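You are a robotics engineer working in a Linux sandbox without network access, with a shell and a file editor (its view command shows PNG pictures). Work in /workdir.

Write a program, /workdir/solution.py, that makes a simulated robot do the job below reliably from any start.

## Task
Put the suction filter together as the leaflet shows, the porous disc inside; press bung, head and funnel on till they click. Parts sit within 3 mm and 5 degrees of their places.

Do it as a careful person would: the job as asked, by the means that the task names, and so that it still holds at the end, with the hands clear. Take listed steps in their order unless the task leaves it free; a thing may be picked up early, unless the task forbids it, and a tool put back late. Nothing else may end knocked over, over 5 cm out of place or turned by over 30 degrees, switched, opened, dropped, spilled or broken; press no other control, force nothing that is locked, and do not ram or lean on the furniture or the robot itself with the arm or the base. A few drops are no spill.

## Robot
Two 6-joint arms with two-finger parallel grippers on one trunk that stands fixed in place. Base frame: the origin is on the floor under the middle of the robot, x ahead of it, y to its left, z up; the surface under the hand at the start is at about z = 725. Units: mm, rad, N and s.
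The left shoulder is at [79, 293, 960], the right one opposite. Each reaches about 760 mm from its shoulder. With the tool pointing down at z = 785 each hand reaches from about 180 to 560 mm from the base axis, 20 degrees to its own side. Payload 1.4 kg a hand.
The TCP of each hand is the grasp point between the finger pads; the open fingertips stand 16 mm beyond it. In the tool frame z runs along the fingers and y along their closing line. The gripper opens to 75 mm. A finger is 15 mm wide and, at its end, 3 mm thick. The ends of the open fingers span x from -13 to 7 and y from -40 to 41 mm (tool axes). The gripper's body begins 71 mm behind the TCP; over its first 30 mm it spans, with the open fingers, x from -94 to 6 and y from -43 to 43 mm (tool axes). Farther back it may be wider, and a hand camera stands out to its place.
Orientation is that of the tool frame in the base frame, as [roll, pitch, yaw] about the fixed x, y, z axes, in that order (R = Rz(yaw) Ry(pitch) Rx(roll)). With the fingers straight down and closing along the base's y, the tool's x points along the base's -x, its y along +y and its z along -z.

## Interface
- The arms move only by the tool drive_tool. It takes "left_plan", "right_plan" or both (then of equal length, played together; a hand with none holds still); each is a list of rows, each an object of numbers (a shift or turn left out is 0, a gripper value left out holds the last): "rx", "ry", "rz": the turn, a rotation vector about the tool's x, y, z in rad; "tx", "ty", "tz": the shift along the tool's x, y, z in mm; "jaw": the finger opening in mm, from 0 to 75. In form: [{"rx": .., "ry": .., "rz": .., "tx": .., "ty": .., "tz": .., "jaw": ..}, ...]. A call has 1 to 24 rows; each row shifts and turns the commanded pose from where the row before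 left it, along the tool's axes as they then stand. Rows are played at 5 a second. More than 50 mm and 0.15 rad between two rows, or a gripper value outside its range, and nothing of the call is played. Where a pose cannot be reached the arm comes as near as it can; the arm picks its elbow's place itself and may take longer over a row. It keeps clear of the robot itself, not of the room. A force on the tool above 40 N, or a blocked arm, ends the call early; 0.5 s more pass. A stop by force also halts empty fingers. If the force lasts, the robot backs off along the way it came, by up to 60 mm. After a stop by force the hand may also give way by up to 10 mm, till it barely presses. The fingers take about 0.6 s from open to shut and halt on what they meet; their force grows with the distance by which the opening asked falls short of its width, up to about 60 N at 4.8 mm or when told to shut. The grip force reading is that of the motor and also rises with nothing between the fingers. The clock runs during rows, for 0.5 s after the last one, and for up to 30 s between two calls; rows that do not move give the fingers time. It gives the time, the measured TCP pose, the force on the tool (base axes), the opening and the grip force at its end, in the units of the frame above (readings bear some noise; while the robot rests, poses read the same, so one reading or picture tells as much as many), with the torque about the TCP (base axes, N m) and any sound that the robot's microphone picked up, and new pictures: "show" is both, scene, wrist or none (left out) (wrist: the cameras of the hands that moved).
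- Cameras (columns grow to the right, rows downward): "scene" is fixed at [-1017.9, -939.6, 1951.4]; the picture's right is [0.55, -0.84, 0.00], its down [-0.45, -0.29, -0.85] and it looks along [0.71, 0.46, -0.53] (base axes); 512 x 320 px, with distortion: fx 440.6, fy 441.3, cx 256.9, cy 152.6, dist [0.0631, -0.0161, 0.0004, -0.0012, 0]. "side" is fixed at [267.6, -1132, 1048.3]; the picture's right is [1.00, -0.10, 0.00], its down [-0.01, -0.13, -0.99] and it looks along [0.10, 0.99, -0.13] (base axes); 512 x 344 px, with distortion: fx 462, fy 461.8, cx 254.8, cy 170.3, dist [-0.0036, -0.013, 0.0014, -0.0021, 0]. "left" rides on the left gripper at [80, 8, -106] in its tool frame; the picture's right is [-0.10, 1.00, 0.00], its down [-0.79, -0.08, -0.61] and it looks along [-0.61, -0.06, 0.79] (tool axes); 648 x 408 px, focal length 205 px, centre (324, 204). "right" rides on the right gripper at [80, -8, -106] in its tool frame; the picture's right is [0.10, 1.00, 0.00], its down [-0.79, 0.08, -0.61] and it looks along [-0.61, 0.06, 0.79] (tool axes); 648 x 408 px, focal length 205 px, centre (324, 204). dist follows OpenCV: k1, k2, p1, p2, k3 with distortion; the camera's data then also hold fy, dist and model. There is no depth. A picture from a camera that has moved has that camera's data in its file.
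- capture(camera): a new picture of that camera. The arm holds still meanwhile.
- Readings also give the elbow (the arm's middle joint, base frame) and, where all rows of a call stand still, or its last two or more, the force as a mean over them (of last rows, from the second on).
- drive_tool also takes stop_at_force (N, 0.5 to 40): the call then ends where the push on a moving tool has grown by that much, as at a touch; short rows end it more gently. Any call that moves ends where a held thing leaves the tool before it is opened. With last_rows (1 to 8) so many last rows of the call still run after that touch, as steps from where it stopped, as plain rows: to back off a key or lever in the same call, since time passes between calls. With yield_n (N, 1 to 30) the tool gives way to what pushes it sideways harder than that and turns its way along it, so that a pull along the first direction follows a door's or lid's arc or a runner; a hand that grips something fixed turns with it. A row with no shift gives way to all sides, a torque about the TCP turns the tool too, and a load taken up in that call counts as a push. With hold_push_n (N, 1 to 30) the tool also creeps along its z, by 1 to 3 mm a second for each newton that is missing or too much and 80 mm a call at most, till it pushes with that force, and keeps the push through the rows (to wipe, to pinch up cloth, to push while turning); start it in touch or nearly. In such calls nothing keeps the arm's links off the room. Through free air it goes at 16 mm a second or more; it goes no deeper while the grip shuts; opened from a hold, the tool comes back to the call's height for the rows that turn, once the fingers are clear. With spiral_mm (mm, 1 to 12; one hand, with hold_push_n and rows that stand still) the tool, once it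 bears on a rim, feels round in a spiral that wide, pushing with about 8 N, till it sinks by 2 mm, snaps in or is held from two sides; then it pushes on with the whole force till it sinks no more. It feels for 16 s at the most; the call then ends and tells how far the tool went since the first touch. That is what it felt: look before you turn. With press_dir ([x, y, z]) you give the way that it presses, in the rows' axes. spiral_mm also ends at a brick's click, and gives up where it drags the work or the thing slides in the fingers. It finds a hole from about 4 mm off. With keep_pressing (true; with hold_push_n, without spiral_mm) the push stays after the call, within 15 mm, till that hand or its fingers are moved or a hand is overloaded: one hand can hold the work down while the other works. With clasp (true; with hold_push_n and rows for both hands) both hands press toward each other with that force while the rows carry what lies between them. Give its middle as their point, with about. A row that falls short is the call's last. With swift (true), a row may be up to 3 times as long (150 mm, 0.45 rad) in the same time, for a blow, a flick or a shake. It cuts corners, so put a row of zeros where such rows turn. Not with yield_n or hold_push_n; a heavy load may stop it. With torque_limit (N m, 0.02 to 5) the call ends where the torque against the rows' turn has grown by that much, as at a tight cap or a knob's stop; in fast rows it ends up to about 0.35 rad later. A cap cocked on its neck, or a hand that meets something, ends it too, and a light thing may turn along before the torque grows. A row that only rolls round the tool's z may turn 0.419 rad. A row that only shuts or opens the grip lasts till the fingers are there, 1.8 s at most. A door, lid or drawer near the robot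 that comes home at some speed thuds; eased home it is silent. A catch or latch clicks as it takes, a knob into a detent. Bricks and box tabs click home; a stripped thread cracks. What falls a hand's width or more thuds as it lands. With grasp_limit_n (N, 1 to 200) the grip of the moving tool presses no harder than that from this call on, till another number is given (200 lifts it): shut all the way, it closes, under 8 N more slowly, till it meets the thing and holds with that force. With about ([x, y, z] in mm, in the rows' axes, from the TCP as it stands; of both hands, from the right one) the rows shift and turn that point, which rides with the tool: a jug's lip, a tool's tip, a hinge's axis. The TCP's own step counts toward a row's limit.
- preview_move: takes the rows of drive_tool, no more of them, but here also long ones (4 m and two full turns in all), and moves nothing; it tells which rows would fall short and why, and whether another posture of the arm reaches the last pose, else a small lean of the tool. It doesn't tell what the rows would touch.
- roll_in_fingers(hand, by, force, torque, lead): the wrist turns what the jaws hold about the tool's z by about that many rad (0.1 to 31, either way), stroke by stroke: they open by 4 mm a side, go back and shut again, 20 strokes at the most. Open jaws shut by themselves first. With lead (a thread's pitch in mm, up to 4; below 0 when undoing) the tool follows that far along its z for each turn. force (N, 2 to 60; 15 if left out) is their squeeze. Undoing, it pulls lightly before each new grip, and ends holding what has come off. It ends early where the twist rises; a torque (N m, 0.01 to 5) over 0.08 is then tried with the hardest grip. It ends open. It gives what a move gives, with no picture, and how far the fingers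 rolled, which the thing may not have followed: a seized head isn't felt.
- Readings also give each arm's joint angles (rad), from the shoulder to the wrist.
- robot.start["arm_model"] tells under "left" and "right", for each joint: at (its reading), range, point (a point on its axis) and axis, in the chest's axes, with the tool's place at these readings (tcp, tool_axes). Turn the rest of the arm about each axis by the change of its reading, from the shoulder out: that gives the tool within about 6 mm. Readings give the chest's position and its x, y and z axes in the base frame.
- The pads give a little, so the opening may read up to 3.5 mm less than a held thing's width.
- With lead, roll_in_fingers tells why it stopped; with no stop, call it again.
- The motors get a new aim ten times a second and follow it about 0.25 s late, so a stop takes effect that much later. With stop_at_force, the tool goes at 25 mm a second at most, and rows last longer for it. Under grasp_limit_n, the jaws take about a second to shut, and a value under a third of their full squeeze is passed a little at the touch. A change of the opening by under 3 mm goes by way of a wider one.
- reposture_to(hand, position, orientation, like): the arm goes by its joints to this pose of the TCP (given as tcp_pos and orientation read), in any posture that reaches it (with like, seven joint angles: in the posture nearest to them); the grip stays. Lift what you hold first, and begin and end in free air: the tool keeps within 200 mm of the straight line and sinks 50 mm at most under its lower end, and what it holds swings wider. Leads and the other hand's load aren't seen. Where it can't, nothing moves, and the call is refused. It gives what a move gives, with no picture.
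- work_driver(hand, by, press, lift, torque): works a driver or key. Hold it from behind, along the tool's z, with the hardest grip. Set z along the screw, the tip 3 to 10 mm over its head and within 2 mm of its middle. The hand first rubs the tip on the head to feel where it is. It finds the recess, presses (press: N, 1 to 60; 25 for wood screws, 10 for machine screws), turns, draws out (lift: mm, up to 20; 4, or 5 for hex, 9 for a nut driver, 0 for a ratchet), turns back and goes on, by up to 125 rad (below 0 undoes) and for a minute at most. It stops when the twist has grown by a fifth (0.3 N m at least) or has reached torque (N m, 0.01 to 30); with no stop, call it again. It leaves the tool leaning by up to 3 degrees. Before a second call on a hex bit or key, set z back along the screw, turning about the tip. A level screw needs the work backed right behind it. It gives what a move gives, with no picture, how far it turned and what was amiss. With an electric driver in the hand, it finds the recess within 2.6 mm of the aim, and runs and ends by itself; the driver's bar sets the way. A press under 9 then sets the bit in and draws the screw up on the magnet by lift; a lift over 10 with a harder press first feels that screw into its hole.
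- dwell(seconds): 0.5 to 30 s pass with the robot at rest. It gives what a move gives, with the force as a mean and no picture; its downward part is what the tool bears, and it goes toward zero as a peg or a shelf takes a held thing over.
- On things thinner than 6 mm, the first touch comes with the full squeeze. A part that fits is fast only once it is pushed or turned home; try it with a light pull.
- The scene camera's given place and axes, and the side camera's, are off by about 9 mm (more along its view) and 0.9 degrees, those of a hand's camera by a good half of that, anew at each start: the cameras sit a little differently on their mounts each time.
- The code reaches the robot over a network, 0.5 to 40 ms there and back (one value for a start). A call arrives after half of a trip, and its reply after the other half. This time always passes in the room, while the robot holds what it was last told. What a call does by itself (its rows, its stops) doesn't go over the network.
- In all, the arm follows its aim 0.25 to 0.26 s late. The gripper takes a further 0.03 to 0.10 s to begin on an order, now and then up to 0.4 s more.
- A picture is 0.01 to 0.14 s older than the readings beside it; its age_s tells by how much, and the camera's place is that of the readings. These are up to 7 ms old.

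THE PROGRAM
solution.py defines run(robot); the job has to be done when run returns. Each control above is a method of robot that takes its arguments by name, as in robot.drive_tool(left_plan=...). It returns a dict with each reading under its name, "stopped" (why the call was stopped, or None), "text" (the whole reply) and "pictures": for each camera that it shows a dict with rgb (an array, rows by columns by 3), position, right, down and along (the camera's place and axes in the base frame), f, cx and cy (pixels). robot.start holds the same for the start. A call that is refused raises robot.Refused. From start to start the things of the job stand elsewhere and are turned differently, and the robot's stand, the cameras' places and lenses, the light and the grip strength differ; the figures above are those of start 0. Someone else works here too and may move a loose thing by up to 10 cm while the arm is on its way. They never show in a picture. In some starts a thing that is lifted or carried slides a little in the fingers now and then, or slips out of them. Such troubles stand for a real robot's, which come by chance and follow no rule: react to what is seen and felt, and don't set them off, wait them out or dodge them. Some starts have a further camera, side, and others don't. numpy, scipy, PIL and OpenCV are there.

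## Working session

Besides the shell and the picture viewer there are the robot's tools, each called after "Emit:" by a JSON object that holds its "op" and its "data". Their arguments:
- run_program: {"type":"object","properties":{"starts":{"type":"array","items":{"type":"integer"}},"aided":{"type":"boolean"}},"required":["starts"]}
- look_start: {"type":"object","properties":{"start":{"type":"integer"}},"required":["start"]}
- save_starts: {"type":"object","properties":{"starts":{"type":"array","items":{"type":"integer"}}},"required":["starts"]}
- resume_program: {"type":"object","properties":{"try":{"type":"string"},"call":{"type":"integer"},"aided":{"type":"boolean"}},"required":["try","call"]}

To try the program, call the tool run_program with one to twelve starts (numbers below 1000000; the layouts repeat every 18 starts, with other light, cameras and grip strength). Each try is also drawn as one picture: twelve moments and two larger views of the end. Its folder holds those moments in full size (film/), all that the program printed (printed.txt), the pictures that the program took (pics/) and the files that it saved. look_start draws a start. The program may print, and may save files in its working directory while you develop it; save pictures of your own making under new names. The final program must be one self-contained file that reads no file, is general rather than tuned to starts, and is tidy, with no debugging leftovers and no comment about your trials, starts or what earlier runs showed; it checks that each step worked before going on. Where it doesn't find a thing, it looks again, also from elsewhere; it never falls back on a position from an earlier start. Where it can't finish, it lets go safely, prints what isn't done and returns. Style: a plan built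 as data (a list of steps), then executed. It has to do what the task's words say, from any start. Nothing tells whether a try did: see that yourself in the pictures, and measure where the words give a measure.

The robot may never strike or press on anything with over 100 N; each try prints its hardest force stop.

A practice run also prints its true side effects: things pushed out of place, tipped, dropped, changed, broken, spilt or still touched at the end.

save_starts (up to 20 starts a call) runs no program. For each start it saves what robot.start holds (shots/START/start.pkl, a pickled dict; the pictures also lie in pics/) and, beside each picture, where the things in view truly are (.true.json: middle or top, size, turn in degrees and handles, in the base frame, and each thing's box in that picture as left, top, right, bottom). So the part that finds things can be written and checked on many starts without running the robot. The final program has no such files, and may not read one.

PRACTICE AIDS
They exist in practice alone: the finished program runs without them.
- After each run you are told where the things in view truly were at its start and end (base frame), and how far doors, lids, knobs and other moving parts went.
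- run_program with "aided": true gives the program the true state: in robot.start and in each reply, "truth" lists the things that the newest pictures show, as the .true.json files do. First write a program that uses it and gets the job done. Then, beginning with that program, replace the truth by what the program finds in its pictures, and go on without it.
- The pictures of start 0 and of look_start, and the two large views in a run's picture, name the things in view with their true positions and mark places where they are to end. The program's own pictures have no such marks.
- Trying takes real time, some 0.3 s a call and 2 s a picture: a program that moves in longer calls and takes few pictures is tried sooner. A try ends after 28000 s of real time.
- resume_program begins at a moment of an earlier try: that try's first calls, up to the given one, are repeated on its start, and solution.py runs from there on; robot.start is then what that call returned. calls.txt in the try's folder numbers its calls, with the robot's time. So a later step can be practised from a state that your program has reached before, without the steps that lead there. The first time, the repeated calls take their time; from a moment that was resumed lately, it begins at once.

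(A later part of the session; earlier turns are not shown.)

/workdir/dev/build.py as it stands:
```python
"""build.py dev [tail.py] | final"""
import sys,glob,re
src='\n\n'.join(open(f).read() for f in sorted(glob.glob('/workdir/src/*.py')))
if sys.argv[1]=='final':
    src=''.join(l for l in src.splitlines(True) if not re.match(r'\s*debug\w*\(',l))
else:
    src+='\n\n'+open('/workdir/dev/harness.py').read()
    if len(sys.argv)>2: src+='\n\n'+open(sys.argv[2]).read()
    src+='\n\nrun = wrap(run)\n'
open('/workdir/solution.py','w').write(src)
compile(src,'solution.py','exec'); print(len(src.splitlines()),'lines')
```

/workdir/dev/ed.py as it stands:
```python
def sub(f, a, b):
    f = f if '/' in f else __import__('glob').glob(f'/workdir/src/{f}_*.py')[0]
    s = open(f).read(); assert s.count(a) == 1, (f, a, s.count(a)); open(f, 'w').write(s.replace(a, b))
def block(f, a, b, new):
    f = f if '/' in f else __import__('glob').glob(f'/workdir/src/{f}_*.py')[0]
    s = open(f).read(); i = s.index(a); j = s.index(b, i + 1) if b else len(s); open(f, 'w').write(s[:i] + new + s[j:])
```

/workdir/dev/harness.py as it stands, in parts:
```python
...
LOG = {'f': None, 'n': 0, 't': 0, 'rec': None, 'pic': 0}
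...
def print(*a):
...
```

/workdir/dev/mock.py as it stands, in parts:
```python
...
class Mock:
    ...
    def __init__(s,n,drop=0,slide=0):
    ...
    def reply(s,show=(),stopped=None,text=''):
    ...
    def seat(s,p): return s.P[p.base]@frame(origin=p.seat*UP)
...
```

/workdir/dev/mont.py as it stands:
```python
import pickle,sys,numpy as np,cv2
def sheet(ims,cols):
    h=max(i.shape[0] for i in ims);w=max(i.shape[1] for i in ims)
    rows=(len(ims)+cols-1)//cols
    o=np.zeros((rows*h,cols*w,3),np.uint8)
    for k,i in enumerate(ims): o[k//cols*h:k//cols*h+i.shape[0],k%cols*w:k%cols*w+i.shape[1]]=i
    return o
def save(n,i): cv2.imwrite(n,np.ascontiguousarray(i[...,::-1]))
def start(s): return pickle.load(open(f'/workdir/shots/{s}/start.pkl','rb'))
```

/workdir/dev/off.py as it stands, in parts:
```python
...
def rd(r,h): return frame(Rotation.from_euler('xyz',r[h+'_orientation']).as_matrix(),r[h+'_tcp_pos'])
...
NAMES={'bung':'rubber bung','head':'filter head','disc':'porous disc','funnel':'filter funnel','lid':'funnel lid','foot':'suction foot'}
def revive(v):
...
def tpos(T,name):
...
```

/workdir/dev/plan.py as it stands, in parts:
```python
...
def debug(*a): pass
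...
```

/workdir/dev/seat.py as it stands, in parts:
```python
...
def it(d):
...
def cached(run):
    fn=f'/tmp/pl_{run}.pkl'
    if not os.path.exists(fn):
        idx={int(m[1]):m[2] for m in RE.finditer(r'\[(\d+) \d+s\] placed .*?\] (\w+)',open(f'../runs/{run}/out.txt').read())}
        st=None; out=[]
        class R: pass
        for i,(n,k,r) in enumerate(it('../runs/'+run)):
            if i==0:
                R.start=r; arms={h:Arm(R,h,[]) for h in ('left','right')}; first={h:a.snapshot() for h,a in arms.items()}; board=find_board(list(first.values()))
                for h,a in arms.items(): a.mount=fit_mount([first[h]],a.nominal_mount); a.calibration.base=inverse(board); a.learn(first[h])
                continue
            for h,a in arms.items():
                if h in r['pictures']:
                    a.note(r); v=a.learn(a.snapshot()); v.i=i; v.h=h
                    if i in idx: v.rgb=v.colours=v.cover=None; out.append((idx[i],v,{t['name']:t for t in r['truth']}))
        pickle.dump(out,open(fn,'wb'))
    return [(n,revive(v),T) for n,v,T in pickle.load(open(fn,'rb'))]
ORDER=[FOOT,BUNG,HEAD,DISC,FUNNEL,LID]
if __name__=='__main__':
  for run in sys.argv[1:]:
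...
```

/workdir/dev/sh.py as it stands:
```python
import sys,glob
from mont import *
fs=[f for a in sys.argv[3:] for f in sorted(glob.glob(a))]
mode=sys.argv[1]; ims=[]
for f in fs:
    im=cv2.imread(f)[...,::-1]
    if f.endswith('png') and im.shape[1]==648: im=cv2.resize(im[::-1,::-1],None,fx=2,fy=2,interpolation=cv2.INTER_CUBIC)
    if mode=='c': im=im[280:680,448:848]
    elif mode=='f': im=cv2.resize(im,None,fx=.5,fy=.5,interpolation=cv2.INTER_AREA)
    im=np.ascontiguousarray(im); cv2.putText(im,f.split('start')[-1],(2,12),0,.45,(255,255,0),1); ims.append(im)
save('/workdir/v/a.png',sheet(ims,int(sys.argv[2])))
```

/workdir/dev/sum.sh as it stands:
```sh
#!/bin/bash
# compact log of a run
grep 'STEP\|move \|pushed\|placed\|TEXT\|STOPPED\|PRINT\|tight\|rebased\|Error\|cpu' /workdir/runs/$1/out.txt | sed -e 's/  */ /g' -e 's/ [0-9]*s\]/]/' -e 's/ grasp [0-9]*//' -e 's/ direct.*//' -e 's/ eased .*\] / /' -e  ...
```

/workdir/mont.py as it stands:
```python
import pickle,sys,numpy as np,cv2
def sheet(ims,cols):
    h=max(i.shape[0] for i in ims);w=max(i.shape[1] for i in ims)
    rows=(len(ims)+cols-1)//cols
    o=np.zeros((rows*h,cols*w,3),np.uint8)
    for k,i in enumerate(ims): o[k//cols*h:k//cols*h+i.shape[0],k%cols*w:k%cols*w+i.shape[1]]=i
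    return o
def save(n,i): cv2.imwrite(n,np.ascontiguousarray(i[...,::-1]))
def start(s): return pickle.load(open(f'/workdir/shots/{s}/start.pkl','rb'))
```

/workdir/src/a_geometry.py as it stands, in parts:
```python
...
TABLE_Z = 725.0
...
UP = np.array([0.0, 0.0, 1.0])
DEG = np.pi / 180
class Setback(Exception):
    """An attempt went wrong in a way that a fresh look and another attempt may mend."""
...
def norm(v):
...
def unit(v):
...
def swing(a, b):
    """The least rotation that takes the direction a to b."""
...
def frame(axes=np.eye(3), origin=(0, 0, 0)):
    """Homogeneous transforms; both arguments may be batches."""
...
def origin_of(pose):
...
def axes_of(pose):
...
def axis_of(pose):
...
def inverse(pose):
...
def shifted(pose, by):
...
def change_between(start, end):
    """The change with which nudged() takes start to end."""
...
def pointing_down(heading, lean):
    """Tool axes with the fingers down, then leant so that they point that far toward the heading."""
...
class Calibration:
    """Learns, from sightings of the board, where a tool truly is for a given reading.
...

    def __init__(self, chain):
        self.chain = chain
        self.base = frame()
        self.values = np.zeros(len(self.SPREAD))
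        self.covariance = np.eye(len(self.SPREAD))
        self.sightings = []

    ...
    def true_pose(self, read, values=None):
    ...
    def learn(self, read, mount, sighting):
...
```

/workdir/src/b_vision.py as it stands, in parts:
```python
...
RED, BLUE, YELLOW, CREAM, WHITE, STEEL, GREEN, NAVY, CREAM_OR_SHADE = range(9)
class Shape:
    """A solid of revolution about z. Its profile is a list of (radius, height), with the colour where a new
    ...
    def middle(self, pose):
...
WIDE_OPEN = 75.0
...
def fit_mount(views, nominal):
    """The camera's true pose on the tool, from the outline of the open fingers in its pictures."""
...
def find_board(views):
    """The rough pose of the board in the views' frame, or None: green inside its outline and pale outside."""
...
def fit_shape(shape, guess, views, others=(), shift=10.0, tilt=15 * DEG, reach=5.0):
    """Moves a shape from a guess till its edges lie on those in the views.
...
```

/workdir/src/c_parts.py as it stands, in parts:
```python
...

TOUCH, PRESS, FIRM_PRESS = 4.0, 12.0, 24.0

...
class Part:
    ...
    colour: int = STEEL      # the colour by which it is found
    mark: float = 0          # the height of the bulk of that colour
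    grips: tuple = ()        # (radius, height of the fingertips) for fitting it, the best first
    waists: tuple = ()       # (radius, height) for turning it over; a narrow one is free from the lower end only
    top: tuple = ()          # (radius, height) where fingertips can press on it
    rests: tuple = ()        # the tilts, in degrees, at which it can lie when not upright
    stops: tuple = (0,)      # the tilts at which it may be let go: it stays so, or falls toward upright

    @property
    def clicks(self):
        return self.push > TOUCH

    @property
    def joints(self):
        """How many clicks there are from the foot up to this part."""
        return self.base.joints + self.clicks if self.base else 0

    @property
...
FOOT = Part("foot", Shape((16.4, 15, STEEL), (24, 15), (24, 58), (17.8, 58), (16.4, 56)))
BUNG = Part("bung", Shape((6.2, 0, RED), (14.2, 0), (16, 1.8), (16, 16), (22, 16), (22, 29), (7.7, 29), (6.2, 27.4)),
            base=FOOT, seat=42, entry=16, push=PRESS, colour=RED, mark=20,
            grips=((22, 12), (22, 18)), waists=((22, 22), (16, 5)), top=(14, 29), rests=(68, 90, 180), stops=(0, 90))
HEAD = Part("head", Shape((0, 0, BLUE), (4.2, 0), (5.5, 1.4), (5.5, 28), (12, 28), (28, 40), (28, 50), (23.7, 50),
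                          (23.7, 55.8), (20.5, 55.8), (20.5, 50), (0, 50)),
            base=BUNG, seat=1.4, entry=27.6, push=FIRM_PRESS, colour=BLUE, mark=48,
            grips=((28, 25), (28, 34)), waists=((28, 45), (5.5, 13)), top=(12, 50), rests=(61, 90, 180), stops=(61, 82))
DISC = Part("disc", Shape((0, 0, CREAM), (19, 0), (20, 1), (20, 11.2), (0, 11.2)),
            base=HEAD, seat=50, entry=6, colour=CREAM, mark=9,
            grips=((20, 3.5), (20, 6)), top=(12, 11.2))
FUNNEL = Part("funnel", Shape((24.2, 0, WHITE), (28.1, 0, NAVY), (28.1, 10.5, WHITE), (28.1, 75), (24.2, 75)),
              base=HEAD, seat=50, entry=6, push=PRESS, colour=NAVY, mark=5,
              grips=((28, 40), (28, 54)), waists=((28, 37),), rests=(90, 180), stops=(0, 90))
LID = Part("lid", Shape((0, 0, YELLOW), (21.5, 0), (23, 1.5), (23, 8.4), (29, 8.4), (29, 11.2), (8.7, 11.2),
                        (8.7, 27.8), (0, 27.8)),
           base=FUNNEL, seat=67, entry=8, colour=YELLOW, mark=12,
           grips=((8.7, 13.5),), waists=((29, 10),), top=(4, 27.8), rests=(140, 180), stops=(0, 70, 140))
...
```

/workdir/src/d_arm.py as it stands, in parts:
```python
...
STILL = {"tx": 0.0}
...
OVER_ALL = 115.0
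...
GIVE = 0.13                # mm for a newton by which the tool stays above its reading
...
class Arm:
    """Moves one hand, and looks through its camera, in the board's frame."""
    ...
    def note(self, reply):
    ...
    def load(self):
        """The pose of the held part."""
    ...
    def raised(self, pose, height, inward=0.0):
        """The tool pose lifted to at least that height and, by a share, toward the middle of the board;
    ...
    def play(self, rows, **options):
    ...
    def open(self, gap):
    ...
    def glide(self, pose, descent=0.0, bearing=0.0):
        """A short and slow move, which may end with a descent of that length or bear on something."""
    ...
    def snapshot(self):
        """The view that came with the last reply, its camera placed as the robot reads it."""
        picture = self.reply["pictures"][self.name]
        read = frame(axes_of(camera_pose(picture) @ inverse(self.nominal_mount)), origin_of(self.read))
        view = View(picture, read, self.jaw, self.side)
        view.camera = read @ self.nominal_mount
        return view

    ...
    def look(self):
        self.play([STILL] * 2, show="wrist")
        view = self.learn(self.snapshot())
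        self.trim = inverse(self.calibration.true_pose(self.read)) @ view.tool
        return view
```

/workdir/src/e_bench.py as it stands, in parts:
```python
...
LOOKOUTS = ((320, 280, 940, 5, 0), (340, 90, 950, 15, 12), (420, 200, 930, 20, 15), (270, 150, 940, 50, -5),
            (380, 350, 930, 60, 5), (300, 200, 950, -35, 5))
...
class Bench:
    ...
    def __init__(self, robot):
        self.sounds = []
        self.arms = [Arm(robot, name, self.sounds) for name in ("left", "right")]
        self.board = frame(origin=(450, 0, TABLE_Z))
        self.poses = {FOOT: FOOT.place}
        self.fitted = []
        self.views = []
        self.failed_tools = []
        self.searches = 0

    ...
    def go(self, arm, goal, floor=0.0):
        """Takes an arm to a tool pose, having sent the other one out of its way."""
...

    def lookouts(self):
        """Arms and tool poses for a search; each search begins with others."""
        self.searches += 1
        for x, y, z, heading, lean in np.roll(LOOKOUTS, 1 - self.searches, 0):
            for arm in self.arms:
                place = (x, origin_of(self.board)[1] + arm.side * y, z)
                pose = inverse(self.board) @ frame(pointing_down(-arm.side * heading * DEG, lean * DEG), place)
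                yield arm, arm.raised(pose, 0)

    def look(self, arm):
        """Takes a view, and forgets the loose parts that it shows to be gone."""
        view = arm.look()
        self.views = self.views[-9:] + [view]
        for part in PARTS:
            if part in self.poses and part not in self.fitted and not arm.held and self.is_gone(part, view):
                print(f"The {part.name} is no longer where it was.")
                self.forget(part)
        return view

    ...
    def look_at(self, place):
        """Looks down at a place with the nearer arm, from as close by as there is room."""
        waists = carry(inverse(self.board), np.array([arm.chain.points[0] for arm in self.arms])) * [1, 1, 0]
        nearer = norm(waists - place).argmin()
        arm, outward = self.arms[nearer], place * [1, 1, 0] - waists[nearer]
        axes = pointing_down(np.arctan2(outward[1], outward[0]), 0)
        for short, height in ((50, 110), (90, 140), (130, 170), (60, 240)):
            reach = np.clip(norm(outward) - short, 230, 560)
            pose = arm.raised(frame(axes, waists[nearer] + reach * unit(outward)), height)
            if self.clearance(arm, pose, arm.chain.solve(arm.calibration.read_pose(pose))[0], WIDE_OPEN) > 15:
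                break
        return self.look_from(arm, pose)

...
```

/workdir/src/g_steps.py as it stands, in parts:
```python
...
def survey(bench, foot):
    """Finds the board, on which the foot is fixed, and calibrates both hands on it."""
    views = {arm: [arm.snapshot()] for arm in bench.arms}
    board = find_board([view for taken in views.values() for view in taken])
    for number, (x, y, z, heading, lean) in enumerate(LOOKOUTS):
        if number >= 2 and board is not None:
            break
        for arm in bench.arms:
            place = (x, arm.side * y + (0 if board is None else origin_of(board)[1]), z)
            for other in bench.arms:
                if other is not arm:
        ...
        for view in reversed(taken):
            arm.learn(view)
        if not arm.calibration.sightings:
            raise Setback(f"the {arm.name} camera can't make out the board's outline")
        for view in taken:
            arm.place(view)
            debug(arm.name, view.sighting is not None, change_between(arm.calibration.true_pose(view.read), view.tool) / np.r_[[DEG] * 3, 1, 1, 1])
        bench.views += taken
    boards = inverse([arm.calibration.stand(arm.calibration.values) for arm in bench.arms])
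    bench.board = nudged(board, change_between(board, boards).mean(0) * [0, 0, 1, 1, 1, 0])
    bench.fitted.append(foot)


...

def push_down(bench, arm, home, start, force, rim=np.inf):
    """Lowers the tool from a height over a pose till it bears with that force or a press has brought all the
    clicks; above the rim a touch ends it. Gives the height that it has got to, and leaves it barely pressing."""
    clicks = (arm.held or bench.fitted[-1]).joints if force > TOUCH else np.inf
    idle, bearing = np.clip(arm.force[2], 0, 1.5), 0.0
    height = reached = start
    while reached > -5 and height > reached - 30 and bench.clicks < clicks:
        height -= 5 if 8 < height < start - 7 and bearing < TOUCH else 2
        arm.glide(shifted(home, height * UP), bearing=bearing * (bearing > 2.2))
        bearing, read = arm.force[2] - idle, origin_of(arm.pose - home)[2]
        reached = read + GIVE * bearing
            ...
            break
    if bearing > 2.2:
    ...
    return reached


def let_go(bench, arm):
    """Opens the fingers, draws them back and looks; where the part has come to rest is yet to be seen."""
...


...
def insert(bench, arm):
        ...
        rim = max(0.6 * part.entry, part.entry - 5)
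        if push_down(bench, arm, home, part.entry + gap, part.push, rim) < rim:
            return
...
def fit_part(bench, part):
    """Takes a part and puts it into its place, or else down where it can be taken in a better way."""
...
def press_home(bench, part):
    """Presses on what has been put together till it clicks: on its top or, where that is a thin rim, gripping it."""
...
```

```bash
cd /workdir && PYTHONPATH=dev python - <<'EOF'
from ed import *
sub('a','''    def __init__(self, chain):
        self.chain = chain
        self.base = frame()
''','''    def __init__(self, chain, base=frame()):
        self.chain, self.base = chain, base
''')
sub('d','''        """The view that came with the last reply, its camera placed as the robot reads it."""
''','''        """A new view, its camera placed as the robot reads it."""
        self.play([STILL] * 2, show="wrist")
''')
sub('d','''        self.play([STILL] * 2, show="wrist")
        view = self.learn(self.snapshot())''','''        view = self.learn(self.snapshot())''')
sub('e','''        self.board = frame(origin=(450, 0, TABLE_Z))
''','''        self.place_board(frame(origin=(450, 0, TABLE_Z)))
''')
sub('e','''    @property
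    def clicks(self):''','''    def place_board(self, board):
        """Begins the calibration anew from a rough pose of the board in the base frame."""
        self.board = board
        for arm in self.arms:
            arm.calibration = Calibration(arm.chain, inverse(board))

    @property
    def clicks(self):''')
block('e','    def lookouts(self)','    def look(self','''    def lookout(self, arm, number):
        x, y, z, heading, lean = LOOKOUTS[number % len(LOOKOUTS)]
        place = (x, origin_of(self.board)[1] + arm.side * y, z)
        return arm.raised(inverse(self.board) @ frame(pointing_down(-arm.side * heading * DEG, lean * DEG), place), 0)

    def lookouts(self):
        """Arms and tool poses for a search; each search begins with others."""
        first, self.searches = self.searches, self.searches + 1
        for number in range(first, first + len(LOOKOUTS)):
            for arm in self.arms:
                yield arm, self.lookout(arm, number)

''')
block('g','    views = {arm: [arm.snapshot()]','    boards = inverse','''    views = {arm: [] for arm in bench.arms}
    for number in range(-1, len(LOOKOUTS)):
        for arm, taken in views.items():
            if number >= 0:
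                bench.go(arm, bench.lookout(arm, number), OVER_ALL)
            arm.open(WIDE_OPEN)
            taken.append(arm.snapshot())
        board = find_board([view for taken in views.values() for view in taken[-2:]])
        if board is not None:
            bench.place_board(board)
            if number >= 1:
                break
    else:
        raise Setback("the board is nowhere to be seen")

    for arm, taken in views.items():
        arm.mount = fit_mount(taken, arm.nominal_mount)
        for view in reversed(taken):
            arm.learn(view)
        if not arm.calibration.sightings:
            raise Setback(f"the {arm.name} camera can't make out the board's outline")
        for view in taken:
            arm.place(view)
            debug(arm.name, view.sighting is not None, change_between(arm.calibration.true_pose(view.read), view.tool) / np.r_[[DEG] * 3, 1, 1, 1])
    bench.views = sum(views.values(), [])
''')
sub('/workdir/dev/seat.py',"R.start=r;","R.start=r; Arm.play=lambda *a,**k:None;")
EOF
cat > dev/x_pop.py <<'EOF'
from dataclasses import replace as _rep
def _fit(bench,part):
    fit_part(bench,part)
    if part in (DISC,FUNNEL,LID) and part in bench.fitted: bench.sounds.append('pop'); LOG['fake']=1
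def _press(bench,part):
    try: press_home(bench,part)
    finally:
        if LOG.pop('fake',0): bench.sounds.append('snap')
PLAN=[_rep(s,action={fit_part:_fit,press_home:_press}.get(s.action,s.action)) for s in PLAN]
SETBACKS=8
EOF
python dev/mock.py '[1]' | tail -2; python dev/build.py dev dev/x_pop.py
```

```text
The suction filter is put together.
  on ['foot', 'bung', 'head', 'disc', 'funnel', 'lid'] 4 hits 0 calls 216 t 306 cpu 26
1794 lines
```

Emit:
{"op": "run_program", "data": {"starts": [2,16], "aided": true}}

```text
start 2: the program ran to its end; ended at 728 s after 445 calls; force stops 0; side effects: none; picture: runs/023_start2/film.png
truly, at the start (base frame, mm): porous disc middle [226.0, 34.0, 731.0], turned -64.0 degrees; funnel lid middle [249.0, -237.0, 744.0], turned 54.0 degrees; rubber bung middle [477.0, 237.0, 739.0], turned -180.0 degrees; filter head middle [468.0, 83.0, 761.0], turned -137.0 degrees; filter funnel middle [274.0, -123.0, 770.0], turned 62.0 degrees; suction foot middle [407.0, -60.0, 762.0], turned -90.0 degrees; filter set board middle [380.0, -60.0, 743.0], turned -90.0 degrees; suction filter leaflet middle [665.0, 24.0, 858.0], turned -90.0 degrees
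truly, at the end (base frame, mm): funnel lid middle [410.0, -57.0, 908.0], turned -95.0 degrees; rubber bung middle [406.0, -60.0, 790.0], turned 150.0 degrees; filter head middle [406.0, -60.0, 805.0], turned -148.0 degrees; filter funnel middle [408.0, -58.0, 865.0], turned 32.0 degrees; folded teal t-shirt middle [374.0, -619.0, 754.0], turned -89.0 degrees; folded teal t-shirt middle [391.0, -614.0, 734.0], turned -91.0 degrees; suction foot middle [407.0, -60.0, 762.0], turned -90.0 degrees; filter set board middle [380.0, -60.0, 743.0], turned -90.0 degrees
Could not press the head on till it clicks this time: the head has not clicked.
Could not press the funnel on till it clicks this time: the funnel has not clicked.
Could not put the lid on the funnel this time: the lid does not sit right.
The lid is no longer where it was.
Could not put the lid on the funnel this time: something has been moved.
Could not press the funnel on till it clicks this time: the funnel has not clicked.
The suction filter is put together.

start 16: the program ran to its end; ended at 668 s after 394 calls; force stops 0; side effects: none; picture: runs/023_start16/film.png
truly, at the start (base frame, mm): porous disc middle [396.0, 94.0, 735.0], turned 117.0 degrees; funnel lid middle [389.0, -87.0, 739.0], turned -175.0 degrees; rubber bung middle [464.0, -86.0, 747.0], turned 9.0 degrees; filter head middle [377.0, -304.0, 753.0], turned 161.0 degrees; filter funnel middle [560.0, 134.0, 770.0], turned 47.0 degrees; filter set board middle [530.0, -60.0, 743.0], turned -90.0 degrees; suction foot middle [557.0, -60.0, 762.0], turned -90.0 degrees
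truly, at the end (base frame, mm): porous disc middle [556.0, -59.0, 832.0], turned 119.0 degrees; funnel lid middle [556.0, -59.0, 907.0], turned -164.0 degrees; rubber bung middle [556.0, -60.0, 790.0], turned 10.0 degrees; filter head middle [556.0, -60.0, 804.0], turned 163.0 degrees; filter funnel middle [556.0, -59.0, 864.0], turned 38.0 degrees; folded teal t-shirt middle [524.0, -619.0, 754.0], turned -89.0 degrees; folded teal t-shirt middle [541.0, -614.0, 734.0], turned -91.0 degrees
Could not press the head on till it clicks this time: the head has not clicked.
The funnel is no longer where it was.
Could not put the funnel on the head this time: something has been moved.
Could not press the funnel on till it clicks this time: the funnel has not clicked.
Could not press the funnel on till it clicks this time: the funnel has not clicked.
The suction filter is put together.
```

```bash
cd /workdir; cat > dev/f.sh <<'EOF'
#!/bin/bash
awk -v a=$2 -v b=$3 '{n=substr($1,2)+0} n>=a && n<=b' /workdir/runs/$1/out.txt | sed -e 's/  */ /g' -e 's/ [0-9]*s\]/]/' -e 's/\[ /[/g' -e 's/ \]/]/g' -e 's/ \[[-0-9., ]*,[-0-9., ]*\]$//' -e 's/ @[0-9]*$//' | grep -v 'route\|check\|held 0\|^\[[0-9]*\] [a-z]* 0\.[0-9]* \[' | cut -c1-130
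EOF
chmod +x dev/f.sh; cat dev/trk.py | head -30; dev/sum.sh 023_start2 130 | sed -n '14,70p'
```

```text
from off import *
L=load('../runs/'+sys.argv[1],int(sys.argv[4])); h=sys.argv[2]; st=L[0][2]; ch=Chain(st['arm_model'][h],st['chest position']); cmd=rd(st,h); pq=ch.solve(cmd)[0]
for i,(n,k,r) in enumerate(L):
    if n!='drive_tool' or h+'_plan' not in k: continue
    c0=cmd
    for row in k[h+'_plan']: cmd=cmd@nudged(frame(),np.array([row.get(a,0.) for a in ROW_KEYS]))
    q=ch.solve(cmd)[0]; qr=ch.solve(rd(r,h))[0]
    if int(sys.argv[3])<=i<=int(sys.argv[4]): print(i,len(k[h+'_plan']),'d',(origin_of(cmd)-origin_of(c0)).round(1),'e',(origin_of(rd(r,h))-origin_of(cmd)).round(1),'dq',((q-pq)/DEG).round(2),'eq',((qr-q)/DEG).round(2),np.round(r[h+'_wrist_force']))
    pq=q
[134] STEP lay the disc into the head 1
[134] move disc 1 lean 15.0 costs 3.2 3.1 6.3
[167] pushed 2.0 2
[170] placed 0.97 [-0.32 0.01 0.21] disc [ 24.85 0.44 107.5 ] tilt 0.1 [-0.13 -0.01] true [ 25. 0. 107.] tilt 0 @170
[170] STEP press the head on till it clicks 1
[190] pop
[192] snap
[192] pushed -5.1 1
[193] PRINT Could not press the head on till it clicks this time: the head has not clicked.
[193] STEP put the funnel on the head 1
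[193] move funnel 1 lean 15.0 costs 1.2 2.1 3.3
[230] snap, pop
[231] snap
[232] pushed 0.8 3
[235] placed 0.82 [-0.12 -0.39 0.51] funnel [ 25.31 -0.4 139.46] tilt 0.1 [ 0.03 -0.1 ] true [ 26. 0. 139.] tilt 0 @235
[235] STEP press the funnel on till it clicks 1
[258] pop
[258] pushed 1.0 1
[260] PRINT Could not press the funnel on till it clicks this time: the funnel has not clicked.
[260] STEP press the funnel on till it clicks 2
[269] snap
[269] pushed 4.7 3
[271] STEP put the lid on the funnel 1
[271] move lid 1 lean -10.0 costs 2.2 6.6 8.8
[306] pop
[308] snap
[309] pushed -0.1 3
[316] placed 0.43 [ -2.68 -15.37 -1.22] lid [ 23.13 -14.74 181.35] tilt 26.0 [16.17 19.26] true [ 27. 1. 182.] tilt 0 @316
[316] PRINT Could not put the lid on the funnel this time: the lid does not sit right.
[316] STEP put the lid on the funnel 2
[329] placed 0.24 [-0. -0. 0.] lid [ 25.72 0.58 182.52] tilt 0.0 [ 0. -0.] true [ 27. 1. 182.] tilt 0 @329
[334] move lid 1 lean 25.0 costs 3.5 3.2 6.6
[339] PRINT The lid is no longer where it was.
[339] PRINT Could not put the lid on the funnel this time: something has been moved.
[339] STEP put the lid on the funnel 3
[349] placed 0.35 [ 3.26 -5.87 -0.55] lid [ 28.97 -5.35 181.94] tilt 19.2 [ 9.17 16.44] true [ 27. 1. 182.] tilt 0 @349
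[374] move lid 1 lean 25.0 costs 3.2 3.2 6.3
[378] rebased [9.48 2.62 2.71] [-2.73 -1.58 -1.02]
[412] pushed -0.4 3
[415] placed 1.16 [ 0.33 0.94 -0.2 ] lid [ 25.74 1.49 182.13] tilt 0.5 [0.34 0.43] true [ 26. 1. 182.] tilt 0 @415
[415] STEP press the funnel on till it clicks 1
[432] pop
[442] pushed -5.8 1
[443] snap
[443] PRINT Could not press the funnel on till it clicks this time: the funnel has not clicked.
[443] STEP take the hands away 1
[445] PRINT The suction filter is put together.
[445] cpu 43.783533967
```

```bash
cd /workdir; dev/f.sh 023_start2 420 445; dev/f.sh 023_start2 248 271; python dev/sh.py c 3 runs/023_start2/d{316,329,349,415}_placed.jpg runs/023_start2/d42*_base.jpg
```

```text
[420] miss [-5.68 -0.41 0.04] [0. 0. 0.] [0.06 -0.09 1.2]
[421] miss [-2.13 1.09 2.36] [-3.98 -0.28 0.03] [2.44 1.58 0.76]
[422] miss [-2.36 -0.84 1.04] [-5.46 0.48 1.67] [1.45 0.84 0.02]
[423] miss [-0.44 0.67 1.25] [-6. -0.11 2.4] [2.29 1.53 0.86]
[424] base lid [25.83 1.5 181.93] tilt 0.0 [0. 0.] true [26. 1. 182.] tilt 0
[425] miss [-0.5 0.71 -1.08] [-6. -0.11 2.4] [1.77 0.98 1.03]
[426] miss [-1.73 -0. -1.19] [-6. 0.39 1.64] [-0.12 -0.1 1.]
[427] miss [-1.63 0.1 0.51] [-6. 0.39 0.81] [0.45 0.32 1.14]
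[428] miss [-1.42 -0.41 0.21] [-6. 0.45 1.16] [0.88 0.12 0.9]
[429] push 1.6 [1.21 0.9 2.37] [0.21 0.01 1.14]
[430] push -0.4 [1.22 0.17 0.09] [0.19 -0.04 1.56]
[431] push -2.4 [1.2 1.1 -0.91] [-1.04 -0.89 3.05]
[432] TEXT heard: pop
[432] push -4.4 [3.19 1.64 -1.3] [0.81 0.56 8.43]
[433] push -6.4 [2.38 1.78 -1.64] [-2.39 -1.71 7.45]
[434] push -8.4 [2.67 1.67 -2.19] [0.47 0.17 13.61]
[435] push -10.4 [2.58 1.12 -2.43] [-2.22 -1.67 12.43]
[436] push -12.4 [2.88 0.8 -2.98] [0.02 0.14 17.91]
[437] push -14.4 [2.72 0.69 -3.35] [-1.25 -0.96 21.63]
[438] push -16.4 [2.24 0.39 -3.91] [-0.85 -0.83 22.1]
[439] push -18.4 [2.25 0.29 -4.95] [-1.79 -1.47 23.23]
[440] push -20.4 [2.25 0.48 -7.04] [-1.37 -0.65 24.47]
[441] push -22.4 [2.52 0.78 -8.92] [-1.53 -0.88 24.75]
[442] pushed -5.8 eased [7.56 4.77 -1.56] [-2.33 -1.71 8.36] 1
[443] TEXT heard: snap
[443] PRINT Could not press the funnel on till it clicks this time: the funnel has not clicked.
[443] STEP take the hands away 1
[445] PRINT The suction filter is put together.
[445] cpu 43.783533967
[249] push -1.4 [0.02 0.44 4.45] [-1.16 -1.33 11.15]
[250] push -3.4 [0.33 -0.18 4.1] [1.15 0.87 16.81]
[251] push -5.4 [0.04 -0.92 3.67] [0.74 0.62 19.17]
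[252] push -7.4 [-0.27 -0.29 3.12] [-0.28 -0.49 21.16]
[253] push -9.4 [-0.79 0.05 2.62] [-0.07 -0.36 23.68]
[254] push -11.4 [-0.58 0.05 1.8] [-1.81 -1.11 25.4]
[255] push -13.4 [-1.35 -1.18 0.46] [-0.63 -0.47 26.78]
[256] push -15.4 [-1.44 -1.8 -1.38] [-0.69 -0.15 26.9]
[257] push -17.4 [-2.06 -0.96 -2.38] [-0.36 -0.5 26.81]
[258] TEXT heard: pop
[258] pushed 1.0 eased [2.33 0.49 4.57] [-3.8 -1.9 7.13] 1
[260] PRINT Could not press the funnel on till it clicks this time: the funnel has not clicked.
[260] STEP press the funnel on till it clicks 2
[263] base funnel [25.87 -0.2 139.54] tilt 0.0 [0. 0.] true [26. 0. 139.] tilt 1
[264] miss [2.01 2.64 1.87] [0. 0. 0.] [1.22 0.97 0.72]
[265] miss [-0.5 -0.42 -0.77] [1.41 1.85 1.31] [-0.98 -0.68 0.24]
[266] base funnel [25.77 0.37 139.55] tilt 0.0 [0. 0.] true [26. 0. 139.] tilt 1
[267] miss [2.05 1.14 -0.86] [1.41 1.85 1.31] [0.64 0.38 0.88]
[268] miss [0.03 0.33 -0.07] [2.84 2.65 0.7] [-0.04 0.03 0.75]
[269] TEXT heard: snap
[269] gripped 54.7 56.2 46.5 [-1.6 -1.15 1.7]
[269] pushed 4.7 eased [0.18 -0.38 4.49] [-1.6 -1.15 1.7] 3
[271] STEP put the lid on the funnel 1
[271] move lid 1 lean -10.0 grasp 4 costs 2.2 6.6 8.8 direct [11.33 8.85]
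```

View /workdir/v/a.png

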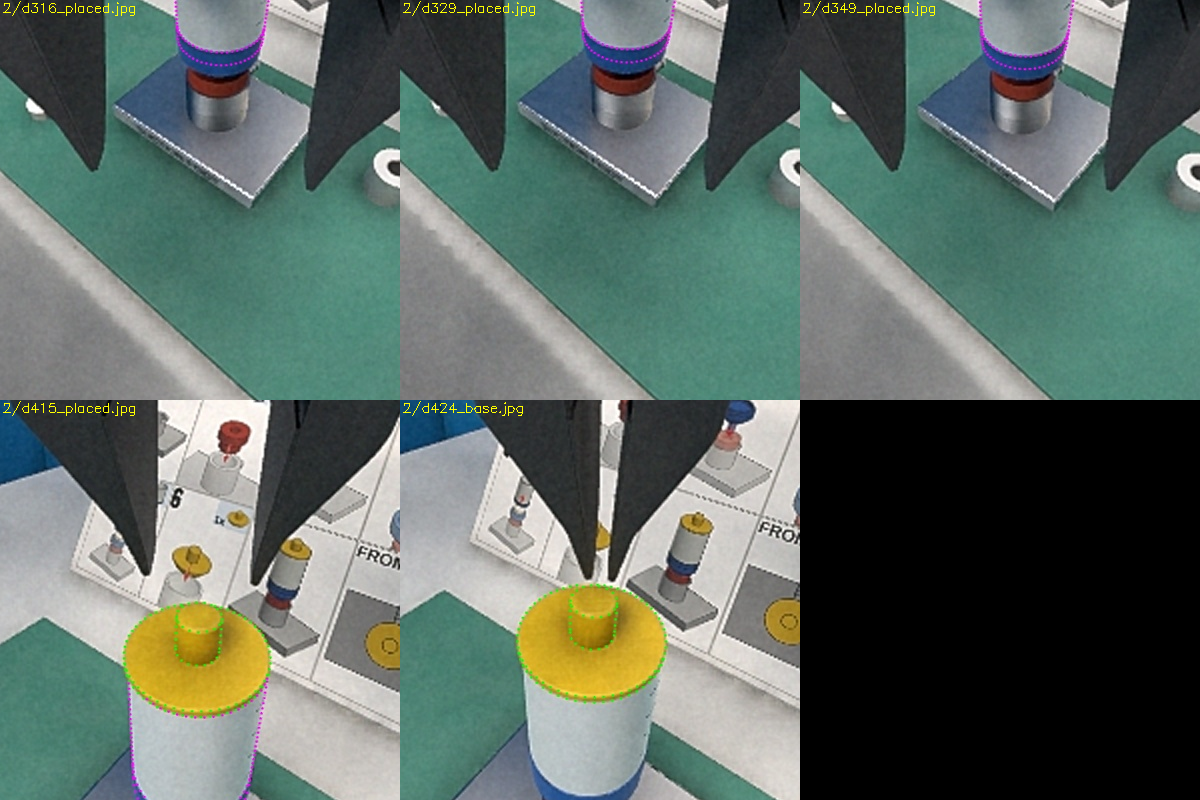

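```bash
cd /workdir && PYTHONPATH=dev python - <<'EOF'
from ed import *
sub('e','''((50, 110), (90, 140), (130, 170), (60, 240))''','''((40, 80), (80, 115), (130, 150), (60, 220))''')
sub('e','''reach * unit(outward)), height)''','''reach * unit(outward)), max(place[2], 30) + height)''')
EOF
cat > dev/bias.py <<'EOF'
from off import *
import re as RE
def it(d):
    f=open(d+'/log.pkl','rb')
    while True:
        try: yield pickle.load(f)
        except EOFError: return
rows=[]
for run in sys.argv[1:]:
    fn=f'/tmp/ori_{run}.pkl'
    if not os.path.exists(fn):
        O={}
        for i,(n,k,r) in enumerate(it('../runs/'+run)):
            for h in ('left','right'):
                if i and h in r['pictures']: O[i]=(h,rd(r,h))
        pickle.dump(O,open(fn,'wb'))
    O=pickle.load(open(fn,'rb'))
    for m in RE.finditer(r'\[(\d+) \d+s\] (held|base) ([a-z]+) \[(.*?)\] tilt.*?true \[(.*?)\] tilt \S+ @(\d+)',open(f'../runs/{run}/out.txt').read()):
        i=int(m[1]); e=np.array(m[4].split(),float); t=np.array(m[5].split(),float)
        if i!=int(m[6]) or norm(t[:2]-[25,0])>10: continue
        if m[3]=='foot': t=np.array([25,0,37.])
        h,p=O[i]; f=unit((axes_of(p)@[-80,0,116])*[1,1,0]); s=np.cross(UP,f)*(1 if h=='left' else -1)
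        rows.append((m[2],m[3],run,h,np.array([(e-t)@f,(e-t)@s,(e-t)[2],*(e-t)[:2]])))
for kind in ('held','base'):
    for name in ('foot','bung','head','disc','funnel','lid'):
        per=[np.mean([r[4] for r in rows if r[:3]==(kind,name,run)],0) for run in sys.argv[1:] if any(r[:3]==(kind,name,run) for r in rows)]
        if per: print(kind,name,len(per),'fwd side z x y',np.mean(per,0),'sd',np.std(per,0),'fwd:',np.array(per)[:,0].round(1))
EOF
cd dev; python bias.py 019_start16 020_start3 020_start5 020_start6 022_start3 022_start7 022_start10 022_start11 023_start2 023_start16
```

```text
held bung 10 fwd side z x y [ 0.64 -0.33  0.4   0.32 -0.71] sd [0.74 0.68 0.27 0.43 0.86] fwd: [ 0.4  0.1  1.9  0.8  0.3  1.7  0.2 -0.6  1.3  0.3]
held head 10 fwd side z x y [-0.36 -0.19  0.86 -0.4  -0.16] sd [0.58 0.39 0.26 0.38 0.57] fwd: [-0.5  0.5 -1.4 -0.2  0.2 -0.9 -0.8  0.   0.2 -0.7]
held disc 10 fwd side z x y [-0.01 -0.15  0.2  -0.25 -0.3 ] sd [0.34 0.57 0.41 0.4  0.4 ] fwd: [-0.4  0.1  0.3 -0.3 -0.   0.4  0.2  0.3 -0.1 -0.6]
held funnel 9 fwd side z x y [-0.68 -0.49  0.86 -0.91 -0.18] sd [0.44 0.48 0.27 0.43 0.3 ] fwd: [-1.  -1.2 -0.7  0.4 -0.5 -0.5 -0.8 -0.8 -1. ]
held lid 8 fwd side z x y [ 0.37 -0.39 -0.58  0.03 -0.11] sd [0.29 0.27 0.2  0.26 0.6 ] fwd: [ 0.4 -0.  -0.1  0.7  0.4  0.4  0.5  0.8]
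base foot 10 fwd side z x y [ 0.83 -0.11  0.    0.65 -0.39] sd [0.46 0.58 0.   0.31 0.77] fwd: [ 0.8  0.5  1.3  1.5  0.8  1.5 -0.   0.4  1.   0.6]
base bung 10 fwd side z x y [ 0.34 -0.16  0.09  0.2  -0.02] sd [0.26 0.29 0.12 0.24 0.48] fwd: [ 0.4  0.3  0.6  0.1  0.5 -0.2  0.7  0.1  0.6  0.4]
base head 10 fwd side z x y [ 0.31 -0.32 -0.1   0.03 -0.25] sd [0.48 0.49 1.45 0.46 0.57] fwd: [ 0.4 -0.4  0.1  0.3  0.  -0.1  1.4  0.8  0.4  0.1]
base disc 2 fwd side z x y [-0.56 -0.13  0.62 -0.57 -0.14] sd [0.61 0.25 0.08 0.42 0.5 ] fwd: [ 0.1 -1.2]
base funnel 8 fwd side z x y [-0.38 -0.26  0.33 -0.47 -0.19] sd [0.31 0.36 0.25 0.32 0.28] fwd: [-0.4 -0.8 -0.  -0.3 -0.7 -0.6 -0.4  0.1]
base lid 2 fwd side z x y [ 0.32  0.03 -0.42  0.29  0.11] sd [0.26 0.43 0.34 0.43 0.26] fwd: [0.1 0.6]
```

```bash
cd /workdir; for r in 019_start16 020_start3 020_start5 020_start6 022_start3 022_start7 022_start10 022_start11 023_start2 023_start16; do echo "$r: $(grep -A1 'heard: snap' runs/$r/out.txt | grep ' push ' | sed -e 's/\[ */[/g' -e 's/ *\]/]/g' -e 's/  */ /g' | awk '{print $4,$7,$10}' | tr -d ']' | head -4 | tr '\n' ';')"; done; cat > dev/bias2.py <<'EOF'
from off import *
import re as RE
from seat import it
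def cached(run):
    fn=f'/tmp/hv_{run}.pkl'
    if not os.path.exists(fn):
        txt=open(f'../runs/{run}/out.txt').read(); base={int(m[1]) for m in RE.finditer(r'\[(\d+) \d+s\] base ',txt)}
        idx={int(m[1]):(m[2],np.array(m[3].split(),float),np.array(m[4].split(),float)) for m in RE.finditer(r'\[(\d+) \d+s\] held ([a-z]+) \[(.*?)\] tilt \S+ \[(.*?)\]',txt) if int(m[1]) in base}
        out=[]; cnt=Counter()
        class R: pass
        for i,(n,k,r) in enumerate(it('../runs/'+run)):
            if i==0:
                R.start=r; Arm.play=lambda *a,**k:None; arms={h:Arm(R,h,[]) for h in ('left','right')}; first={h:a.snapshot() for h,a in arms.items()}; board=find_board(list(first.values()))
                for h,a in arms.items(): a.mount=fit_mount([first[h]],a.nominal_mount); a.calibration.base=inverse(board); a.learn(first[h])
                continue
            for h,a in arms.items():
                if h in r['pictures']:
                    a.note(r); v=a.learn(a.snapshot()); v.i=i; v.h=h
                    if i in idx and cnt[idx[i][0]]<3: cnt[idx[i][0]]+=1; v.rgb=v.colours=v.cover=None; out.append((idx[i],v,{t['name']:t for t in r['truth']}))
        pickle.dump(out,open(fn,'wb'))
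    return [(n,revive(v),T) for n,v,T in pickle.load(open(fn,'rb'))]
ORDER=[FOOT,BUNG,HEAD,DISC,FUNNEL,LID]
if __name__=='__main__':
  rows={}
  for run in sys.argv[1:]:
    for (name,mid,ax),v,T in cached(run):
        if NAMES[name] not in T or 'filter set board' not in T: continue
        k=[p.name for p in ORDER].index(name); part=ORDER[k]; P={p:p.place for p in ORDER[:k]}
        a=unit(np.r_[ax*DEG,1]); g=frame(swing(UP,a),mid-a*part.shape.height/2)
        for _ in range(2): g=fit_shape(part.shape,g,[v],shift=1.0,tilt=3*DEG,reach=3)
        b=fit_shape(part.base.shape,part.base.place,[v],[(p.shape,q) for p,q in P.items() if p is not part.base]+[(part.shape,g)],shift=(1,1,.01 if k==1 else .5),tilt=.005*DEG,reach=3)
        f=unit((axes_of(v.tool)@[-80,0,116])*[1,1,0]); s=np.cross(UP,f)*v.side; M=np.array([f,s,UP])
        tb=np.array([25,0,37.]) if k==1 or NAMES[part.base.name] not in T else tpos(T,part.base.name)
        rows.setdefault(name,{}).setdefault(run,[]).append(np.r_[M@(part.shape.middle(g)-tpos(T,name)),(M@axis_of(g))[:2]/DEG,(M@(part.base.shape.middle(b)-tb))[:2]])
  for name,R in rows.items():
    per=np.array([np.mean(x,0) for x in R.values()]); print(name,len(per),'held f s z, tilt f s, base f s',per.mean(0),'rel',(per[:,:2]-per[:,5:]).mean(0),'sd',(per[:,:2]-per[:,5:]).std(0))
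EOF
cd dev; (python bias2.py 020_start3 020_start5 020_start6 022_start3 023_start2 > /dev/null 2>&1 &) ; python bias2.py 019_start16 022_start7 022_start10 022_start11 023_start16 >/dev/null; sleep 5; python bias2.py 019_start16 020_start3 020_start5 020_start6 022_start3 022_start7 022_start10 022_start11 023_start2 023_start16
```

```text
019_start16: -1.9 -0.61 3.99;-5.9 -0.09 8.85;-2.5 -1.01 6.37;-4.5 -1.96 3.4;
020_start3: -1.9 -0.62 5.41;-3.9 -0.83 9.29;
020_start5: -0.6 1.45 3.16;-7.9 -2.23 10.39;3.5 1.78 3.56;-4.5 -2.25 7.48;
020_start6: -3.9 -0.64 4.74;-5.9 -0.54 8.87;-0.5 0.54 3.44;
022_start3: -1.9 -0.94 3.08;-3.9 -0.25 8.43;-2.5 0.54 5.89;
022_start7: -0.1 0.83 5.03;-5.9 -0.43 8.37;-0.5 0.35 4.58;-6.5 -2.61 5.67;
022_start10: -2.2 -0.2 3.14;-3.9 0.13 9.54;-0.5 0.22 2.9;
022_start11: -1.6 -0.49 4.08;-3.9 -0.64 10.36;1.5 0.95 1.95;-2.5 0.46 10.61;
023_start2: -6.2 -1.17 5.35;-5.9 -0.79 8.61;-0.5 0.56 1.75;-2.5 0.26 4.21;
023_start16: -2.0 -0.63 7.72;-7.9 -1.5 8.95;-4.5 -0.76 1.07;-6.5 -0.8 7.11;
bung 10 held f s z, tilt f s, base f s [ 0.7  -0.36  0.38  0.24  0.07  0.84 -0.15] rel [-0.14 -0.21] sd [0.4  0.24]
head 10 held f s z, tilt f s, base f s [-0.41 -0.19  0.88  0.23 -0.03  0.44 -0.15] rel [-0.85 -0.05] sd [0.46 0.22]
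disc 10 held f s z, tilt f s, base f s [-0.05 -0.18  0.24  0.35 -0.28  0.16 -0.31] rel [-0.22  0.13] sd [0.6  0.37]
funnel 9 held f s z, tilt f s, base f s [-0.67 -0.51  0.86  0.09 -0.08  0.45 -0.4 ] rel [-1.11 -0.11] sd [0.57 0.33]
lid 8 held f s z, tilt f s, base f s [ 0.46 -0.27 -0.71 -0.35 -0.08 -0.32 -0.25] rel [ 0.79 -0.02] sd [0.31 0.37]
```

```bash
cd /workdir && PYTHONPATH=dev python - <<'EOF'
from ed import *
sub('c','''(12, 28), (28, 40), (28, 50), (23.7, 50),
                          (23.7, 55.8), (20.5, 55.8), (20.5, 50), (0, 50)),''','''(12, 28), (28.2, 40), (28.2, 50), (23.9, 50),
                          (23.9, 55.8), (20.6, 55.8), (20.6, 50), (0, 50)),''')
sub('c','''Shape((24.2, 0, WHITE), (28.1, 0, NAVY), (28.1, 10.5, WHITE), (28.1, 75), (24.2, 75))''','''Shape((24.4, 0, WHITE), (28.3, 0, NAVY), (28.3, 10.5, WHITE), (28.3, 75), (24.4, 75))''')
sub('c','''(23, 8.4), (29, 8.4), (29, 11.2), (8.7, 11.2),''','''(23, 8.4), (28.9, 8.4), (28.9, 11.2), (8.7, 11.2),''')
EOF
cd dev; R="019_start16 020_start3 020_start5 020_start6 022_start3 022_start7 022_start10 022_start11 023_start2 023_start16"; python bias2.py $R
```

```text
bung 10 held f s z, tilt f s, base f s [ 0.7  -0.36  0.38  0.24  0.07  0.84 -0.15] rel [-0.14 -0.21] sd [0.4  0.24]
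head 10 held f s z, tilt f s, base f s [ 0.14 -0.21  0.58  0.34 -0.04  0.44 -0.15] rel [-0.3  -0.07] sd [0.56 0.24]
disc 10 held f s z, tilt f s, base f s [-0.05 -0.18  0.24  0.35 -0.28  0.65 -0.33] rel [-0.7   0.15] sd [0.69 0.38]
funnel 9 held f s z, tilt f s, base f s [-0.14 -0.51  0.49  0.25 -0.11  0.73 -0.41] rel [-0.87 -0.1 ] sd [0.6  0.34]
lid 8 held f s z, tilt f s, base f s [ 0.21 -0.26 -0.47 -0.46 -0.07  0.07 -0.25] rel [ 0.14 -0.02] sd [0.32 0.38]
```

```bash
cd /workdir && PYTHONPATH=dev python - <<'EOF'
from ed import *
sub('c','''(28.2, 40), (28.2, 50), (23.9, 50),
                          (23.9, 55.8), (20.6, 55.8), (20.6, 50), (0, 50)),''','''(28.2, 40), (28.2, 50), (23.8, 50),
                          (23.8, 56), (20.6, 56), (20.6, 50), (0, 50)),''')
sub('c','''(28.3, 75), (24.4, 75))''','''(28.3, 75.4), (24.4, 75.4))''')
sub('c','''seat=1.4, entry=27.6''','''seat=1.6, entry=27.4''')
sub('c','''(19, 0), (20, 1), (20, 11.2), (0, 11.2)''','''(19, 0), (20.1, 1), (20.1, 11.2), (0, 11.2)''')
EOF
cd dev; R="019_start16 020_start3 020_start5 020_start6 022_start3 022_start7 022_start10 022_start11 023_start2 023_start16"; python bias2.py $R
```

```text
bung 10 held f s z, tilt f s, base f s [ 0.7  -0.36  0.38  0.24  0.07  0.84 -0.15] rel [-0.14 -0.21] sd [0.4  0.24]
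head 10 held f s z, tilt f s, base f s [ 0.27 -0.24  0.56  0.27 -0.02  0.44 -0.15] rel [-0.17 -0.1 ] sd [0.54 0.24]
disc 10 held f s z, tilt f s, base f s [ 0.26 -0.19  0.01  0.42 -0.27  0.54 -0.31] rel [-0.28  0.12] sd [0.66 0.38]
funnel 9 held f s z, tilt f s, base f s [ 0.12 -0.56  0.31  0.12 -0.09  0.62 -0.4 ] rel [-0.5  -0.16] sd [0.49 0.34]
lid 8 held f s z, tilt f s, base f s [ 0.21 -0.26 -0.47 -0.46 -0.07 -0.04 -0.22] rel [ 0.25 -0.04] sd [0.31 0.39]
```

```bash
cd /workdir && PYTHONPATH=dev python - <<'EOF'
from ed import *
sub('c','''(28.3, 75.4), (24.4, 75.4))''','''(28.3, 75.6), (24.4, 75.6))''')
sub('c','''(28.9, 8.4), (28.9, 11.2)''','''(28.8, 8.4), (28.8, 11.2)''')
sub('c','4.0, 12.0, 24.0','4.0, 12.0, 19.0')
block('g','def push_down','def let_go','''def push_down(bench, arm, home, start, force, rim=np.inf, lowest=-5.0):
    """Lowers the tool from a height over a pose till it bears with that force or a press has brought all the
    clicks; above the rim a touch ends it. Gives the height that it has got to, and leaves it barely pressing."""
    clicks = (arm.held or bench.fitted[-1]).joints if force > TOUCH else np.inf
    idle, bearing = np.clip(arm.force[2], 0, 1.5), 0.0
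    height = reached = start
    while reached > lowest and height > reached - 22 and bench.clicks < clicks:
        height -= 5 if 8 < height < start - 9 and bearing < TOUCH else 2 if bearing > TOUCH else 1.5
        arm.glide(shifted(home, height * UP), bearing=bearing * (bearing > 2.2))
        bearing, read = arm.force[2] - idle, origin_of(arm.pose - home)[2]
        reached = read + GIVE * bearing
        debug("  push", round(height, 1), origin_of(arm.pose - home), arm.force, arm.reply[arm.name + "_ft_torque"])
        if bearing + min(read - height, bearing) > 1.7 * (force if reached < rim else TOUCH):
            break
    if bearing > 2.2:
        arm.glide(shifted(home, max(reached - 1, height, -2) * UP))
    debug("pushed", round(reached, 1), "eased", origin_of(arm.pose - home), arm.force, bench.clicks)
    return reached


''')
sub('g','''part.entry + gap, part.push, rim) < rim:''','''part.entry + gap, part.push, rim, -5 if part.clicks else 2) < rim:''')
EOF
python dev/build.py dev
```

```text
1782 lines
```

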